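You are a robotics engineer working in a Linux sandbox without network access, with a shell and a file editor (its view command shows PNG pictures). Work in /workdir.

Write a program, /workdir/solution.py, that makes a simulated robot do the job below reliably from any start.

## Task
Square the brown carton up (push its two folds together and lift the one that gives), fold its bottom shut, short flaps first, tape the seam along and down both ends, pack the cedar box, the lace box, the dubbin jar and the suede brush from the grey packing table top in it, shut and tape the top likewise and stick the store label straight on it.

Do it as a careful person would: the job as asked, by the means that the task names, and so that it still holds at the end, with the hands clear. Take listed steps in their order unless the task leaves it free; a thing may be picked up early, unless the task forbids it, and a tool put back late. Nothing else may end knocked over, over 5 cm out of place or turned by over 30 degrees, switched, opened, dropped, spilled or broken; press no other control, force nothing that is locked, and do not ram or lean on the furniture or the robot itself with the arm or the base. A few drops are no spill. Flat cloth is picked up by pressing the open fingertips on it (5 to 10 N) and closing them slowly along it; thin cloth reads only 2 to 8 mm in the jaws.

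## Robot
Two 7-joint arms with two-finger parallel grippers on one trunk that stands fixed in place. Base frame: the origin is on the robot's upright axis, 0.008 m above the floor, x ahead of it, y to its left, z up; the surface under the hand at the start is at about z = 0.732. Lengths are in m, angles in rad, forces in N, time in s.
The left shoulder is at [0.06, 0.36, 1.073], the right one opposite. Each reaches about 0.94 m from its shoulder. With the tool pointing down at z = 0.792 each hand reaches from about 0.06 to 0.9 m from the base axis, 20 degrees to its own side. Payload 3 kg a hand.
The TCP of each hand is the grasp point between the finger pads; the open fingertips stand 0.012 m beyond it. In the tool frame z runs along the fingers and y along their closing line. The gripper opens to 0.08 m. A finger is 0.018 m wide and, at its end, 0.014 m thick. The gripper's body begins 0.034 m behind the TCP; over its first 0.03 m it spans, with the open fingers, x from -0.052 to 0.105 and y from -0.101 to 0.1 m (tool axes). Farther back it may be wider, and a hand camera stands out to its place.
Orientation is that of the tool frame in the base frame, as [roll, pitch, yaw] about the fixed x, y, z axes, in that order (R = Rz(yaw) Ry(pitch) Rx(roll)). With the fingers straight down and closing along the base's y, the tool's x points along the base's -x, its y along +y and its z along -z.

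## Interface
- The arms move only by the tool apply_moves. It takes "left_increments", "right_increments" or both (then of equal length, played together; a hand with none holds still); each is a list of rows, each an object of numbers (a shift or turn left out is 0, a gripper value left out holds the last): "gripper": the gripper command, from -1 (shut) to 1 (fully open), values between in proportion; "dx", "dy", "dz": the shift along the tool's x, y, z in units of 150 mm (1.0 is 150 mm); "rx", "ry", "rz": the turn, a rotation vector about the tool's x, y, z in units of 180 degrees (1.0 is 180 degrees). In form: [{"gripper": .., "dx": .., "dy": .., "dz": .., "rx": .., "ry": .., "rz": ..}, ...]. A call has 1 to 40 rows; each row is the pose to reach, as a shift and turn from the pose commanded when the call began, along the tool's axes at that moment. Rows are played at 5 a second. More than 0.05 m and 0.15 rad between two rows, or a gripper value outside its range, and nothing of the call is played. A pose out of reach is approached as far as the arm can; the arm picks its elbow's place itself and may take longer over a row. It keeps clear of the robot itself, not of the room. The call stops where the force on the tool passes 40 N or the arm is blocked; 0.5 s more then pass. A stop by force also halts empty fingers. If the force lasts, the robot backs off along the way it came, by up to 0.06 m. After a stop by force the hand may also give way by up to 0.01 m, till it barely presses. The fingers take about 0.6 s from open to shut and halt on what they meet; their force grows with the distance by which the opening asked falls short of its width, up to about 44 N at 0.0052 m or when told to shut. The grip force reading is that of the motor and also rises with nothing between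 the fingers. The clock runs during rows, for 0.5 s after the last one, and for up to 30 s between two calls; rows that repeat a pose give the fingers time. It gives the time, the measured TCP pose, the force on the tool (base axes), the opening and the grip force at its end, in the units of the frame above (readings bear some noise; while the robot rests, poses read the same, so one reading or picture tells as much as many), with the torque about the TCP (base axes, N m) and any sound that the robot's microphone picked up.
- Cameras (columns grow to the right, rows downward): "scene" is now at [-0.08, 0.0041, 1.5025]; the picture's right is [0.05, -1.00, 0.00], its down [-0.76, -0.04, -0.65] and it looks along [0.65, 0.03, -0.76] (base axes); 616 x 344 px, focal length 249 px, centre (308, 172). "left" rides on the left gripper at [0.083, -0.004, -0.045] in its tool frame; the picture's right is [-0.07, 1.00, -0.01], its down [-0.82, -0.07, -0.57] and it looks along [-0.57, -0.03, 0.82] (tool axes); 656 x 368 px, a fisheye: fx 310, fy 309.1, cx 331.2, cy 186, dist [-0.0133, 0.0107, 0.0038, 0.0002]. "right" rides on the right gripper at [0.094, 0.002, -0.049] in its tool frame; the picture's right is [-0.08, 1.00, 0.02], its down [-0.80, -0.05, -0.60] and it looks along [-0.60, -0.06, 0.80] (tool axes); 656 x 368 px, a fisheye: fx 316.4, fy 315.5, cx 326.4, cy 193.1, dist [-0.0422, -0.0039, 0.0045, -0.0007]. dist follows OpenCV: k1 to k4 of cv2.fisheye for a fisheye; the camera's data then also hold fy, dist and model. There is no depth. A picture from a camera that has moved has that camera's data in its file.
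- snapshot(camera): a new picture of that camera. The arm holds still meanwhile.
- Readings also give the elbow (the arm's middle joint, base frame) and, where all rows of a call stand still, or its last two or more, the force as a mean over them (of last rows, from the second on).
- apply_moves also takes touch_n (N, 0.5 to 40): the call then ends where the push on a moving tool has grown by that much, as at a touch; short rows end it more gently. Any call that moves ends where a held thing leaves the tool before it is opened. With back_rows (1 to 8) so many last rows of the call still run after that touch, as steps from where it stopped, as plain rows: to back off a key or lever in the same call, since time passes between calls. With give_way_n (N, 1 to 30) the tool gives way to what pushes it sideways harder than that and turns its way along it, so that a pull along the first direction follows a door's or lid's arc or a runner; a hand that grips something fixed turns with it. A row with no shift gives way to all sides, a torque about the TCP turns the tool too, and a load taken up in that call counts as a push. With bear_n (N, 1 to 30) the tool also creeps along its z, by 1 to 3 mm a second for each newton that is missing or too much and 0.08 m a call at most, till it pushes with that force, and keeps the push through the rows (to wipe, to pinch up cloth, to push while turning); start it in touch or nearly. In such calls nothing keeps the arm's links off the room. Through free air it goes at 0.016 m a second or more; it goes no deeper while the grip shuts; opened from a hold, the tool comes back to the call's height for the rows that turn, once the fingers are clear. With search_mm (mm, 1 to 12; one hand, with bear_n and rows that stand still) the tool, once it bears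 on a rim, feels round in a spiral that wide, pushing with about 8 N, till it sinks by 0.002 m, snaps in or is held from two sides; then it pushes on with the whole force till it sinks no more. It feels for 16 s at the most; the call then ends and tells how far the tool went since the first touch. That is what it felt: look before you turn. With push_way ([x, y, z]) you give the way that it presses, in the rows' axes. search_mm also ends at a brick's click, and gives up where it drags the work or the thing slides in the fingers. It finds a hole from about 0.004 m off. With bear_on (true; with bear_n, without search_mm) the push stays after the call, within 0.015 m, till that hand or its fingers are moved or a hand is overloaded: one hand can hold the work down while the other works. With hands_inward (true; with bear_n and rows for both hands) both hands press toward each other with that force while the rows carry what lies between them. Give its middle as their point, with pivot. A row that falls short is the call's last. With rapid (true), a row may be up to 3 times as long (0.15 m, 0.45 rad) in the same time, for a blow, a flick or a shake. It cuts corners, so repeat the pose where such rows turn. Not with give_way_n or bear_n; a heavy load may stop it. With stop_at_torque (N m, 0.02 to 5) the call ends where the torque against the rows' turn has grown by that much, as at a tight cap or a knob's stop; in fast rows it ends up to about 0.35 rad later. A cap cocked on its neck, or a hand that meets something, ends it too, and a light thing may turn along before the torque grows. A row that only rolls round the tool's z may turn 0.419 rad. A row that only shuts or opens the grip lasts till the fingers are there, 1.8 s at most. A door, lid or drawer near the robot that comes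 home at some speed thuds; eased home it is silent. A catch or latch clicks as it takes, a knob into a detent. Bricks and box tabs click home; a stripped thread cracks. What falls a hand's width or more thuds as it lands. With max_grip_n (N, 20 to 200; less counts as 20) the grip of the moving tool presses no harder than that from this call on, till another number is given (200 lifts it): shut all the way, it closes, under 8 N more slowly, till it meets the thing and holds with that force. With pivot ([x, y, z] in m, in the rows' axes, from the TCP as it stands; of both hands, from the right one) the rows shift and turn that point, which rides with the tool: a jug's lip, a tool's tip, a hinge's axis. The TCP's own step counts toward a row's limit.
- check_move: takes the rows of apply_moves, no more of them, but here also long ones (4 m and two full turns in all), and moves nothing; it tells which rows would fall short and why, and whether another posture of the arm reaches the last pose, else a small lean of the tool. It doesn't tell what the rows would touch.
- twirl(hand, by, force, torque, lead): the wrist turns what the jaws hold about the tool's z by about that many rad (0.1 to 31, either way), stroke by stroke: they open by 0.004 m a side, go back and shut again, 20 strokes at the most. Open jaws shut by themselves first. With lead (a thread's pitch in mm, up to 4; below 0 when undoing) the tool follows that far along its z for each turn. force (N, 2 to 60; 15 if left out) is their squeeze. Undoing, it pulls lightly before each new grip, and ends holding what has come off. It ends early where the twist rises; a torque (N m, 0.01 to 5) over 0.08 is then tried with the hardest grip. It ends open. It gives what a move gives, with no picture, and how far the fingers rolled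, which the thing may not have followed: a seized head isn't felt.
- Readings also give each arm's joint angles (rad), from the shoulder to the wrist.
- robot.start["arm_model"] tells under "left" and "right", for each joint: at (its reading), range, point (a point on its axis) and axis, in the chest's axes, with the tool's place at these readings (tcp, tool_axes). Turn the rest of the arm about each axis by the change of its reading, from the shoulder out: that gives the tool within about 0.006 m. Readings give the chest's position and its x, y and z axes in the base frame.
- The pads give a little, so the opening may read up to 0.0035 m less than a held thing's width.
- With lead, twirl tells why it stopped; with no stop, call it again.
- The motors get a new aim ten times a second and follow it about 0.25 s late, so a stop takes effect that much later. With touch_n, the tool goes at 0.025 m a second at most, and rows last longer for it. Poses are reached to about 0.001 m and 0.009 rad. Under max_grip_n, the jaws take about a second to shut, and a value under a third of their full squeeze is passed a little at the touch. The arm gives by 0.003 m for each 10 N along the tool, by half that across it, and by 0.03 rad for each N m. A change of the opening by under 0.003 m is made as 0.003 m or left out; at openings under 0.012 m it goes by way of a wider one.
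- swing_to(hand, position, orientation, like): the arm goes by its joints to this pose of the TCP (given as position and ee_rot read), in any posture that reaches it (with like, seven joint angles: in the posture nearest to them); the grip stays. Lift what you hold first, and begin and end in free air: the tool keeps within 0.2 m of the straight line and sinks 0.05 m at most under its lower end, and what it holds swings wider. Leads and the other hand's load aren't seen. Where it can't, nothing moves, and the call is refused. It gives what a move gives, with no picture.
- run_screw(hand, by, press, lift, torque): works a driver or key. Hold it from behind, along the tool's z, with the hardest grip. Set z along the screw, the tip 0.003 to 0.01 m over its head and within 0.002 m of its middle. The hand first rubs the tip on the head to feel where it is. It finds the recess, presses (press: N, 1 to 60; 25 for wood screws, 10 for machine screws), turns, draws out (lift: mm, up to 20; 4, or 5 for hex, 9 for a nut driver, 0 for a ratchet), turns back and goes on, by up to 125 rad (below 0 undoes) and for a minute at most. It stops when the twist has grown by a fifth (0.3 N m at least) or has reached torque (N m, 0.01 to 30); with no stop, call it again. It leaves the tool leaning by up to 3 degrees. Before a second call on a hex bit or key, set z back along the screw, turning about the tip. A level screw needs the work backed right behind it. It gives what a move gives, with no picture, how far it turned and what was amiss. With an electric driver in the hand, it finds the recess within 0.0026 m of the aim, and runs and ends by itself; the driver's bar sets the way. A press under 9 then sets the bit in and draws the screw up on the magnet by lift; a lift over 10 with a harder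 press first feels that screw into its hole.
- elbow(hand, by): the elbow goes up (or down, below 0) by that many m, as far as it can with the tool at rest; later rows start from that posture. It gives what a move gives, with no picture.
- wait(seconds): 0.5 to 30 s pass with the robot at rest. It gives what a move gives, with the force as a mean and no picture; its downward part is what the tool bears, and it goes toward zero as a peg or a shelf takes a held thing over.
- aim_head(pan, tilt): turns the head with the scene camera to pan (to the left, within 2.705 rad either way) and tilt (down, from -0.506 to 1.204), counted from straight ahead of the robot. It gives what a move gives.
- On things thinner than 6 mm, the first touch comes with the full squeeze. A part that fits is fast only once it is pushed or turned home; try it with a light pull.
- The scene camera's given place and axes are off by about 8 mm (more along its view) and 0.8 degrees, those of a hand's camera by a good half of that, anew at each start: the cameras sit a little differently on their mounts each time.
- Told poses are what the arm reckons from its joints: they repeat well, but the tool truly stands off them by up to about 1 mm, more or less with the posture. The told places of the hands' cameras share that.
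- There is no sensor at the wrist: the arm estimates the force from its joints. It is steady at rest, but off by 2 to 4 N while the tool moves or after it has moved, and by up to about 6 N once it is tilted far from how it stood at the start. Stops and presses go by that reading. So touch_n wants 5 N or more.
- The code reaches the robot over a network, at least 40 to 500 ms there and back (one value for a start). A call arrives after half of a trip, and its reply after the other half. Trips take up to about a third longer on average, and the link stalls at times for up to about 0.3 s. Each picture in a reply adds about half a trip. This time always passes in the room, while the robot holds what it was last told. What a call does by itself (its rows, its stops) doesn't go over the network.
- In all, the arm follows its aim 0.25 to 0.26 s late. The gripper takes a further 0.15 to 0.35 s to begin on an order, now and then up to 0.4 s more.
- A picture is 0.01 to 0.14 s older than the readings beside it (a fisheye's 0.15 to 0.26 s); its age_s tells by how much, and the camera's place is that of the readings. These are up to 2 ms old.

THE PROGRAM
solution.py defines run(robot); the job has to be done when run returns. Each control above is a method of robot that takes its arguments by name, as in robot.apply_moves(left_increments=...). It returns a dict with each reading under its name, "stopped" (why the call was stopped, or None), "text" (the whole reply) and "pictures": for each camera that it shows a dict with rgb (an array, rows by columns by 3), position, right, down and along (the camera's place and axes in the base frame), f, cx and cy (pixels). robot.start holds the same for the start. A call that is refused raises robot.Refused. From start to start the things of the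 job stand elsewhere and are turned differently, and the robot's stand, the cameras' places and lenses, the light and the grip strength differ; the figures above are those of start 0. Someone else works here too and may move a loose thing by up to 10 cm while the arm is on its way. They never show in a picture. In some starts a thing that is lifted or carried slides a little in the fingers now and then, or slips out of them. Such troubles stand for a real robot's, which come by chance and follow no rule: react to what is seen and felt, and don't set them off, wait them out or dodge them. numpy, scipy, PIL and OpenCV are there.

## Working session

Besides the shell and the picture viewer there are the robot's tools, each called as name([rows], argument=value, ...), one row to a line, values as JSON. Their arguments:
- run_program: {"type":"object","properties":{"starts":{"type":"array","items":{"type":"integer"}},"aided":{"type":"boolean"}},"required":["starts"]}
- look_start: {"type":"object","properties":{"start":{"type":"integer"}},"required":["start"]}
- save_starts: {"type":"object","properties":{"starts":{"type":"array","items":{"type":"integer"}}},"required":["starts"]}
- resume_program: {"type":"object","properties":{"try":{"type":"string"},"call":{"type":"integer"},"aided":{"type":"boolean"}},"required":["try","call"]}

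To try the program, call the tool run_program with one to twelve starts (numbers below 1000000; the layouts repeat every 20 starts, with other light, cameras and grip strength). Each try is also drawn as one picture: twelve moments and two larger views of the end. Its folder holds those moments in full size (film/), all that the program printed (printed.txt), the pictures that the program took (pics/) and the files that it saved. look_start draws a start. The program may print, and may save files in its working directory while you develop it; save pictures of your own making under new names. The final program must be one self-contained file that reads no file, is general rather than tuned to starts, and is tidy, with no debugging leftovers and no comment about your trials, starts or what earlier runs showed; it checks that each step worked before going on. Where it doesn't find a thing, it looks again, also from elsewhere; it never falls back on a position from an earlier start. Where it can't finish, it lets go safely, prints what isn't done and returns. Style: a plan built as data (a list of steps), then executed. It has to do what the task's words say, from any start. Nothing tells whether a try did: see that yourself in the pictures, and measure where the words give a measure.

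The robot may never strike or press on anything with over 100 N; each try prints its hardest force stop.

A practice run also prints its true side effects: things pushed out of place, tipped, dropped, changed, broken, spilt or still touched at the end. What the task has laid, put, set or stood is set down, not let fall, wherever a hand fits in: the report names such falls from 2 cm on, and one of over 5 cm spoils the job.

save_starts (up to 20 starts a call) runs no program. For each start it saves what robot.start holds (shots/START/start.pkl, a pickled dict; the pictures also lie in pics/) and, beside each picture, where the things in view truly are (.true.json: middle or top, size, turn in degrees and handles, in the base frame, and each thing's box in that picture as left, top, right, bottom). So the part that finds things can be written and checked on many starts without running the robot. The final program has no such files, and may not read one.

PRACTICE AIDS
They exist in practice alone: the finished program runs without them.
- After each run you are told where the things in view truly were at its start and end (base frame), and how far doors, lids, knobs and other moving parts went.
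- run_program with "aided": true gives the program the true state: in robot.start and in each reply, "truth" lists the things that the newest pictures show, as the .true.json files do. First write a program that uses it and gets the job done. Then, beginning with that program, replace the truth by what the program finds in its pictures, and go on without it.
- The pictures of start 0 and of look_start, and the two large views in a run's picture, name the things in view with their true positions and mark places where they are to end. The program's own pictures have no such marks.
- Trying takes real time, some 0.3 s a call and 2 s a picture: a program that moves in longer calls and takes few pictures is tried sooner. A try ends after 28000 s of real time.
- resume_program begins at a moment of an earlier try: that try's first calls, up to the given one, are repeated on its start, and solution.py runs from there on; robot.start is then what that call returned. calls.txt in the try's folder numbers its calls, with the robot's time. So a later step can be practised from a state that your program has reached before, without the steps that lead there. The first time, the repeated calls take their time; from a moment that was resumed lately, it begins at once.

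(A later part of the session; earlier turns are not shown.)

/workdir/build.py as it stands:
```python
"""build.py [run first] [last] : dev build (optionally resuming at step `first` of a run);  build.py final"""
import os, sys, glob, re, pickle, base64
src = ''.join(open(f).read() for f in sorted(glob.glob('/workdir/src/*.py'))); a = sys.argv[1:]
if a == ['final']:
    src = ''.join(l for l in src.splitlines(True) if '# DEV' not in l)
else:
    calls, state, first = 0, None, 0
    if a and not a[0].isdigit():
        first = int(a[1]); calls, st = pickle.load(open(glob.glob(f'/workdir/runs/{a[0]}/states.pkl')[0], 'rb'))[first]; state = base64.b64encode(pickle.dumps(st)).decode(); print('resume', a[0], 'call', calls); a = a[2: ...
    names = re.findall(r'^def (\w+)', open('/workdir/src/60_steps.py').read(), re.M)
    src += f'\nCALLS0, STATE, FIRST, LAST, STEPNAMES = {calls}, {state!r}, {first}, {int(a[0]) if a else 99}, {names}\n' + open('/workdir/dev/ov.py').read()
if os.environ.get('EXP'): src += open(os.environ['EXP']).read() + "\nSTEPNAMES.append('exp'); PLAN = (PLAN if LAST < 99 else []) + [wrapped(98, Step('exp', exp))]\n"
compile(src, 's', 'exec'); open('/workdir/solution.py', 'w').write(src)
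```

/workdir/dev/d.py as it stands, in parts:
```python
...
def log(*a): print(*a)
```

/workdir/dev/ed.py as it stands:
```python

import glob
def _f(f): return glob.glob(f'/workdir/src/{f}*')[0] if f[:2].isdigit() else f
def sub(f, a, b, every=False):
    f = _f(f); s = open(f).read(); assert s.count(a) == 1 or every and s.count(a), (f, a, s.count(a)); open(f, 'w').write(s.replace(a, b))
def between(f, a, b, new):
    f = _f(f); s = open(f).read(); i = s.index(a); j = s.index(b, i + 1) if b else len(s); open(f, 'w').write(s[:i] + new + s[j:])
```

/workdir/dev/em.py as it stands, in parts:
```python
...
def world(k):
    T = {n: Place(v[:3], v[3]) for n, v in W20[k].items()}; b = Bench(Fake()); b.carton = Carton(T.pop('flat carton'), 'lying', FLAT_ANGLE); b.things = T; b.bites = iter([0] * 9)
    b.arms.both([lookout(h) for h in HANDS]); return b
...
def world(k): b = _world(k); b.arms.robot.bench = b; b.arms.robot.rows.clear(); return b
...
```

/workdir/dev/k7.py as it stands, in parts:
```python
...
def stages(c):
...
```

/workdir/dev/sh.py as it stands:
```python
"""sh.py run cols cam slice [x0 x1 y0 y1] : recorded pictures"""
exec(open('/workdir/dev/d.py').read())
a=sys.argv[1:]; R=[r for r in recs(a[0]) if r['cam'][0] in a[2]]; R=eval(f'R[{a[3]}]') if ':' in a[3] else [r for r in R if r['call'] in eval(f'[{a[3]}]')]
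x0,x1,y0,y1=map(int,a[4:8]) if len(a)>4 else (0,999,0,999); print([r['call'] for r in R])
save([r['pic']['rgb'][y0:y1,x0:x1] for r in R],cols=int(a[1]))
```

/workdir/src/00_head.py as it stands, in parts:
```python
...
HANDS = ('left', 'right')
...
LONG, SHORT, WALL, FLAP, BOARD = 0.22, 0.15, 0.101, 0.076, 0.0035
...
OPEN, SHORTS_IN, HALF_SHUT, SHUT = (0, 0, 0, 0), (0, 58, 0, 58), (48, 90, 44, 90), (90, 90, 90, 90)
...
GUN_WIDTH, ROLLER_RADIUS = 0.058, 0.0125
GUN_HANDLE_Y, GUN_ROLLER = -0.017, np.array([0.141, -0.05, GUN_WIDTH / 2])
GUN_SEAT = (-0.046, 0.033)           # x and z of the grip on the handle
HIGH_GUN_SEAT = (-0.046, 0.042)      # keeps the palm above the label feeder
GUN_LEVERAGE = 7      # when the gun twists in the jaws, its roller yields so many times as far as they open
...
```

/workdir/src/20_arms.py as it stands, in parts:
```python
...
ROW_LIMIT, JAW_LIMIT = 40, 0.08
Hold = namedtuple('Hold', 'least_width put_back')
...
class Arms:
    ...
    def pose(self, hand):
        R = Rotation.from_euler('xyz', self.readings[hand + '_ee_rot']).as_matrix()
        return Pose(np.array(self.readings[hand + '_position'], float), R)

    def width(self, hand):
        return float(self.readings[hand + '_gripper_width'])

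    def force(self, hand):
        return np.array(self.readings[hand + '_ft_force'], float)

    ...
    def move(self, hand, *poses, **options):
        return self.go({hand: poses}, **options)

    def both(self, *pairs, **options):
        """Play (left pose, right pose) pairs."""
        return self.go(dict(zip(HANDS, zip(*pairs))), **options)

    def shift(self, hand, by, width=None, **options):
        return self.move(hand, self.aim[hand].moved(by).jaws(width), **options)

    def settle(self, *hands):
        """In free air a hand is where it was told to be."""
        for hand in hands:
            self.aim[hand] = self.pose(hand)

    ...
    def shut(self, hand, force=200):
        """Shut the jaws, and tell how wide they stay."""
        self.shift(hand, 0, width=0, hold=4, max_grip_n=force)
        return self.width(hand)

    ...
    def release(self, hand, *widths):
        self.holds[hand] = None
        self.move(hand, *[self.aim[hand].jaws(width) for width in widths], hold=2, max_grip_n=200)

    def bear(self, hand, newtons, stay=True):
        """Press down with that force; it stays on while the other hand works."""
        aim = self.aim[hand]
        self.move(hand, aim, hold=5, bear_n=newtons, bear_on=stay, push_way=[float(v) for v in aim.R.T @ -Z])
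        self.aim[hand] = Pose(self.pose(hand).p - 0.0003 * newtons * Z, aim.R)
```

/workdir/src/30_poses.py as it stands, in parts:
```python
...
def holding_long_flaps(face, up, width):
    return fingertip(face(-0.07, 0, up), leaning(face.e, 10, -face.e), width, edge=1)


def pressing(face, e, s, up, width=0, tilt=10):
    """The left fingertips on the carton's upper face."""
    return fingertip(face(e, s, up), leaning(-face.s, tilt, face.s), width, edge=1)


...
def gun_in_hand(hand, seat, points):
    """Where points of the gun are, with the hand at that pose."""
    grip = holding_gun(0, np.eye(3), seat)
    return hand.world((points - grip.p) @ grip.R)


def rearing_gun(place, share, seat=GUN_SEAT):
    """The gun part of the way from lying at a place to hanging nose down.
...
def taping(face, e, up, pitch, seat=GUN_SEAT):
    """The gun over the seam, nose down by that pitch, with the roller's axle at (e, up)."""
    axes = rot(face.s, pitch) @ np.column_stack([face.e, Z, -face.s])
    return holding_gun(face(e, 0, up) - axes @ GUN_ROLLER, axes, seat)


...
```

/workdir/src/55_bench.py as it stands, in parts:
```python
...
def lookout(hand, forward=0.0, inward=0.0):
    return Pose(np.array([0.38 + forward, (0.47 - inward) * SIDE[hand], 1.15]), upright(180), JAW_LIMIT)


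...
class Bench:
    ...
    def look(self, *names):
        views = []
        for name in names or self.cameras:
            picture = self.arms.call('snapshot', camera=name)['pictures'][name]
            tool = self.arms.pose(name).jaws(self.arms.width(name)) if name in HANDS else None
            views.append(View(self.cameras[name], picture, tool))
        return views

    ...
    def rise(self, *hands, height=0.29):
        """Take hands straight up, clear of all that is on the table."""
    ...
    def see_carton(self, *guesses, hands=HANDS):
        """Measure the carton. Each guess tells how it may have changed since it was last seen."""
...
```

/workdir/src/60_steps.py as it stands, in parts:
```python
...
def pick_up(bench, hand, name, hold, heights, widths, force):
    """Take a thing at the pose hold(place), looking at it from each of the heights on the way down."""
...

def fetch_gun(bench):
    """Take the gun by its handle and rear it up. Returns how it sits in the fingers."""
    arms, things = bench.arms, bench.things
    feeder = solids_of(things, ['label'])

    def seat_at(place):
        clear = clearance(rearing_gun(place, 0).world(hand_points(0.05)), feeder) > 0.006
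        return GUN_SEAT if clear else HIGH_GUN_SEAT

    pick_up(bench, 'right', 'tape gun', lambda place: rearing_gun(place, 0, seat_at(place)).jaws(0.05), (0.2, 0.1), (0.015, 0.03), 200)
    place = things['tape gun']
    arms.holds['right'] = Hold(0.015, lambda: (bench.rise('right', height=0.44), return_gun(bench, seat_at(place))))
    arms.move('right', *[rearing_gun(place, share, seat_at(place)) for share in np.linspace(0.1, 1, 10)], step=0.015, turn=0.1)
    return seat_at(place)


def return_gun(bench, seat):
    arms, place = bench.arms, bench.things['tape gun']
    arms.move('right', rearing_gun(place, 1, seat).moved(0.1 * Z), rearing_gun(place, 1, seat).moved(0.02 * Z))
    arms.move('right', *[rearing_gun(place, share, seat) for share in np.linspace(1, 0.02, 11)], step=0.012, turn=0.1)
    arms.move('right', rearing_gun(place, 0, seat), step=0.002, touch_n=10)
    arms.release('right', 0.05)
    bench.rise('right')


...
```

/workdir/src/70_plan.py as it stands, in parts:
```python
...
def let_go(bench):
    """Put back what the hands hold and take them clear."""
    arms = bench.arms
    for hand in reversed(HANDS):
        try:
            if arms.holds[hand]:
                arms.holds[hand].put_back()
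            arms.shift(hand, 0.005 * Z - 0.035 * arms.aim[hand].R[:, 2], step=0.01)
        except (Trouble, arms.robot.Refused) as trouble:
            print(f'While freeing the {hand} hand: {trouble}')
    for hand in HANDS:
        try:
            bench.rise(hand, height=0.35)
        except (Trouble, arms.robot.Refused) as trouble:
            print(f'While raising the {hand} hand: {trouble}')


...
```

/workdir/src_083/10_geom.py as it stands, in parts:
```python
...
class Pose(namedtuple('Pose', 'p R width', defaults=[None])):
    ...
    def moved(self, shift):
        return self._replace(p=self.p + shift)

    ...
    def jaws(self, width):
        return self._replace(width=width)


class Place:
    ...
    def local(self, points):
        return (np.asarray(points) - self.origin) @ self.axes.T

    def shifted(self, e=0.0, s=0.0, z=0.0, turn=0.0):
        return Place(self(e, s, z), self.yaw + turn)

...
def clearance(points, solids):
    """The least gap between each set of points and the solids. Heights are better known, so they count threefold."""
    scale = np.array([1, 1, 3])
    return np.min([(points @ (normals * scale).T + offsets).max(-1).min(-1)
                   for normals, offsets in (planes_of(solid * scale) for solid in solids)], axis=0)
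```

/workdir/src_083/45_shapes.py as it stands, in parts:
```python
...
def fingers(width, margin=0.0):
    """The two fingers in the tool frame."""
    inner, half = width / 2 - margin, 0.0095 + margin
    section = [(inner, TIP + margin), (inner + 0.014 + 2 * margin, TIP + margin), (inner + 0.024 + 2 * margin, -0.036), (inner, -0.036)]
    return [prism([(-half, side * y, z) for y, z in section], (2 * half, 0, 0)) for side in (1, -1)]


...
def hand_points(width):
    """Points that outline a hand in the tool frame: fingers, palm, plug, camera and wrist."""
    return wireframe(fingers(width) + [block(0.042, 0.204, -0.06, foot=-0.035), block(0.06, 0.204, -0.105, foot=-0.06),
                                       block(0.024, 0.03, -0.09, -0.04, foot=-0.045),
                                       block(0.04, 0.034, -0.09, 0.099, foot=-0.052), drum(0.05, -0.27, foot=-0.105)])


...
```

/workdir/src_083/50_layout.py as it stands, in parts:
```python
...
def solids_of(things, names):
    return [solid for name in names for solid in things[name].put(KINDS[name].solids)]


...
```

```bash
cd /workdir && cat > /tmp/e.py <<'EOF'
exec(open('dev/ed.py').read())
sub('70', "reversed(HANDS)", "HANDS")
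sub('00', "GUN_SEAT = (-0.046, 0.033)           # x and z of the grip on the handle", "GUN_SEAT = (-0.029, 0.033)           # x and z of the grip on the handle, with a finger against the roll")
sub('00', "HIGH_GUN_SEAT = (-0.046, 0.042)", "HIGH_GUN_SEAT = (-0.029, 0.042)")
between('60', "def fetch_gun", "def return_gun", '''def fetch_gun(bench):
    """Take the gun by its handle, with a finger braced against the roll, and rear it up. Returns how it sits in the fingers."""
    arms, things = bench.arms, bench.things
    feeder = solids_of(things, ['label'])

    def seat_at(place):
        gap = min(clearance(rearing_gun(place.shifted(e), 0).world(hand_points(0.05)), feeder) for e in (-0.017, 0.004))
        return GUN_SEAT if gap > 0.006 else HIGH_GUN_SEAT

    def behind_roll(place):
        return rearing_gun(place.shifted(-0.017), 0, seat_at(place)).jaws(0.05)

    pick_up(bench, 'right', 'tape gun', behind_roll, (0.2, 0.1), (0.015, 0.03), 200)
    seat, place = seat_at(things['tape gun']), things['tape gun'].shifted(0.004)
    arms.release('right', 0.027)
    arms.move('right', rearing_gun(place, 0, seat), step=0.003)
    arms.shut('right')
    arms.holds['right'] = Hold(0.015, lambda: (bench.rise('right', height=0.44), return_gun(bench, seat)))
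    arms.move('right', *[rearing_gun(place, share, seat) for share in np.linspace(0.1, 1, 10)], step=0.015, turn=0.1)
    return seat


''')
sub('60', '''    arms.release('right', 0.05)
    bench.rise('right')''', '''    arms.release('right', 0.05)
    arms.shift('right', -0.01 * place.e)
    bench.rise('right')''')
EOF
python3 /tmp/e.py; cat > dev/x7.py <<'EOF'

def exp(bench):
    arms, face = bench.arms, bench.see_carton({'flaps': HALF_SHUT}, {'flaps': SHUT}).face
    arms.both((holding_long_flaps(face, 0.1, JAW_LIMIT), lookout('right', 0.12, 0.1)))
    arms.move('left', holding_long_flaps(face, 0.06, JAW_LIMIT))
    arms.move('left', *[holding_long_flaps(face, up, width) for up, width in ((0.02, 0.08), (0.014, 0.065), (0.01, 0.05), (0.006, 0.035))], step=0.008)
    arms.move('left', holding_long_flaps(face, -0.003, 0.035), step=0.003)
    arms.bear('left', 18)
    seat = fetch_gun(bench); log('GRIP', arms.readings['right_grasp_force'])
    arms.shift('right', 0.1 * Z)
    r, end = ROLLER_RADIUS, LONG / 2 + BOARD
    def roller(pose): return gun_in_hand(pose, seat, GUN_ROLLER)
    def roll(*stages, **options):
        arms.move('right', *[taping(face, *stage, seat) for stage in stages], **options)
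        log('ROLL', stages[-1][2], (face.local(roller(arms.pose('right'))) * 1000).round(1), 'give', (face.axes @ (roller(arms.pose('right')) - roller(arms.aim['right'])) * 1000).round(1), arms.force('right'), arms.force('left'), arms.width('right'), arms.readings['text'].count('rip,') + arms.readings['text'].count('heard'))
    arms.move('right', taping(face, end + r + 0.02, 0.04, 88, seat).moved(-0.12 * face.s))
    roll((end + r + 0.02, 0.02, 88), (end + r + 0.014, -0.055, 88), step=0.03, hold=3)
    bench.look('right', 'scene')
    for d in (4, 7, 10, 13, 16, 20): roll((end + r - d / 1000, -0.055, 88), step=0.004, hold=3)
    roll((end + r - 0.02, -0.008, 88), step=0.007, hold=3)
    roll((end + r + 0.02, -0.008, 88), step=0.007, hold=3)
    bench.look('right', 'scene')
    roll((end + r + 0.02, r + 0.01, 88), (end - 0.004, r + 0.01, 88), (end - 0.004, r - 0.003, 88), (0.02, r - 0.003, 88), step=0.008, hold=1)
    arms.shift('left', 0.03 * Z, step=0.01)
    arms.shift('left', 0.2 * face.s + 0.05 * Z)
    arms.settle('left')
    roll((-end, r - 0.003, 80), step=0.01, hold=1)
    roll((-end - r - 0.008, r, 75), (-end - r - 0.008, r, 10), step=0.01, hold=1)
    arms.move('left', pressing(face, 0.05, 0.2, 0.07, 0.06), pressing(face, 0.05, 0, 0.07, 0.06), pressing(face, 0.05, 0, 0.025, 0.06))
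    arms.move('left', pressing(face, 0.05, 0, 0, 0.06), step=0.005)
    arms.bear('left', 18)
    roll((-end - r - 0.008, -0.007, 10), step=0.005, hold=3)
    for d in (3, 5, 7, 9, 11): roll((-end - r + d / 1000, -0.007, 10), step=0.004, hold=3)
    roll((-end - r + 0.011, -0.05, 10), step=0.007, hold=3)
    roll((-end - r - 0.02, -0.05, 10), hold=3)
    bench.look('right', 'scene')
EOF
EXP=dev/x7.py python3 build.py 084_start103 8; python3 dev/sh.py 084_start102 2 rs '172,173'
```

```text
resume 084_start103 call 135
[172, 173]
```

```bash
cd /workdir && cat dev/x7.py && wc -l src/* && ls runs | tail -10
```

```text
def exp(bench):
    arms, face = bench.arms, bench.see_carton({'flaps': HALF_SHUT}, {'flaps': SHUT}).face
    arms.both((holding_long_flaps(face, 0.1, JAW_LIMIT), lookout('right', 0.12, 0.1)))
    arms.move('left', holding_long_flaps(face, 0.06, JAW_LIMIT))
    arms.move('left', *[holding_long_flaps(face, up, width) for up, width in ((0.02, 0.08), (0.014, 0.065), (0.01, 0.05), (0.006, 0.035))], step=0.008)
    arms.move('left', holding_long_flaps(face, -0.003, 0.035), step=0.003)
    arms.bear('left', 18)
    seat = fetch_gun(bench); log('GRIP', arms.readings['right_grasp_force'])
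    arms.shift('right', 0.1 * Z)
    r, end = ROLLER_RADIUS, LONG / 2 + BOARD
    def roller(pose): return gun_in_hand(pose, seat, GUN_ROLLER)
    def roll(*stages, **options):
        arms.move('right', *[taping(face, *stage, seat) for stage in stages], **options)
        log('ROLL', stages[-1][2], (face.local(roller(arms.pose('right'))) * 1000).round(1), 'give', (face.axes @ (roller(arms.pose('right')) - roller(arms.aim['right'])) * 1000).round(1), arms.force('right'), arms.force('left'), arms.width('right'), arms.readings['text'].count('rip,') + arms.readings['text'].count('heard'))
    arms.move('right', taping(face, end + r + 0.02, 0.04, 88, seat).moved(-0.12 * face.s))
    roll((end + r + 0.02, 0.02, 88), (end + r + 0.014, -0.055, 88), step=0.03, hold=3)
    bench.look('right', 'scene')
    for d in (4, 7, 10, 13, 16, 20): roll((end + r - d / 1000, -0.055, 88), step=0.004, hold=3)
    roll((end + r - 0.02, -0.008, 88), step=0.007, hold=3)
    roll((end + r + 0.02, -0.008, 88), step=0.007, hold=3)
    bench.look('right', 'scene')
    roll((end + r + 0.02, r + 0.01, 88), (end - 0.004, r + 0.01, 88), (end - 0.004, r - 0.003, 88), (0.02, r - 0.003, 88), step=0.008, hold=1)
    arms.shift('left', 0.03 * Z, step=0.01)
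    arms.shift('left', 0.2 * face.s + 0.05 * Z)
    arms.settle('left')
    roll((-end, r - 0.003, 80), step=0.01, hold=1)
    roll((-end - r - 0.008, r, 75), (-end - r - 0.008, r, 10), step=0.01, hold=1)
    arms.move('left', pressing(face, 0.05, 0.2, 0.07, 0.06), pressing(face, 0.05, 0, 0.07, 0.06), pressing(face, 0.05, 0, 0.025, 0.06))
    arms.move('left', pressing(face, 0.05, 0, 0, 0.06), step=0.005)
    arms.bear('left', 18)
    roll((-end - r - 0.008, -0.007, 10), step=0.005, hold=3)
    for d in (3, 5, 7, 9, 11): roll((-end - r + d / 1000, -0.007, 10), step=0.004, hold=3)
    roll((-end - r + 0.011, -0.05, 10), step=0.007, hold=3)
    roll((-end - r - 0.02, -0.05, 10), hold=3)
    bench.look('right', 'scene')
   68 src/00_head.py
  177 src/10_geom.py
  149 src/20_arms.py
  193 src/30_poses.py
  196 src/40_camera.py
  164 src/45_shapes.py
  221 src/50_layout.py
  110 src/55_bench.py
  528 src/60_steps.py
   59 src/70_plan.py
 1865 total
083_start117
083_start118
084_start100
084_start101
084_start102
084_start103
084_start111
084_start112
084_start114
084_start118
```

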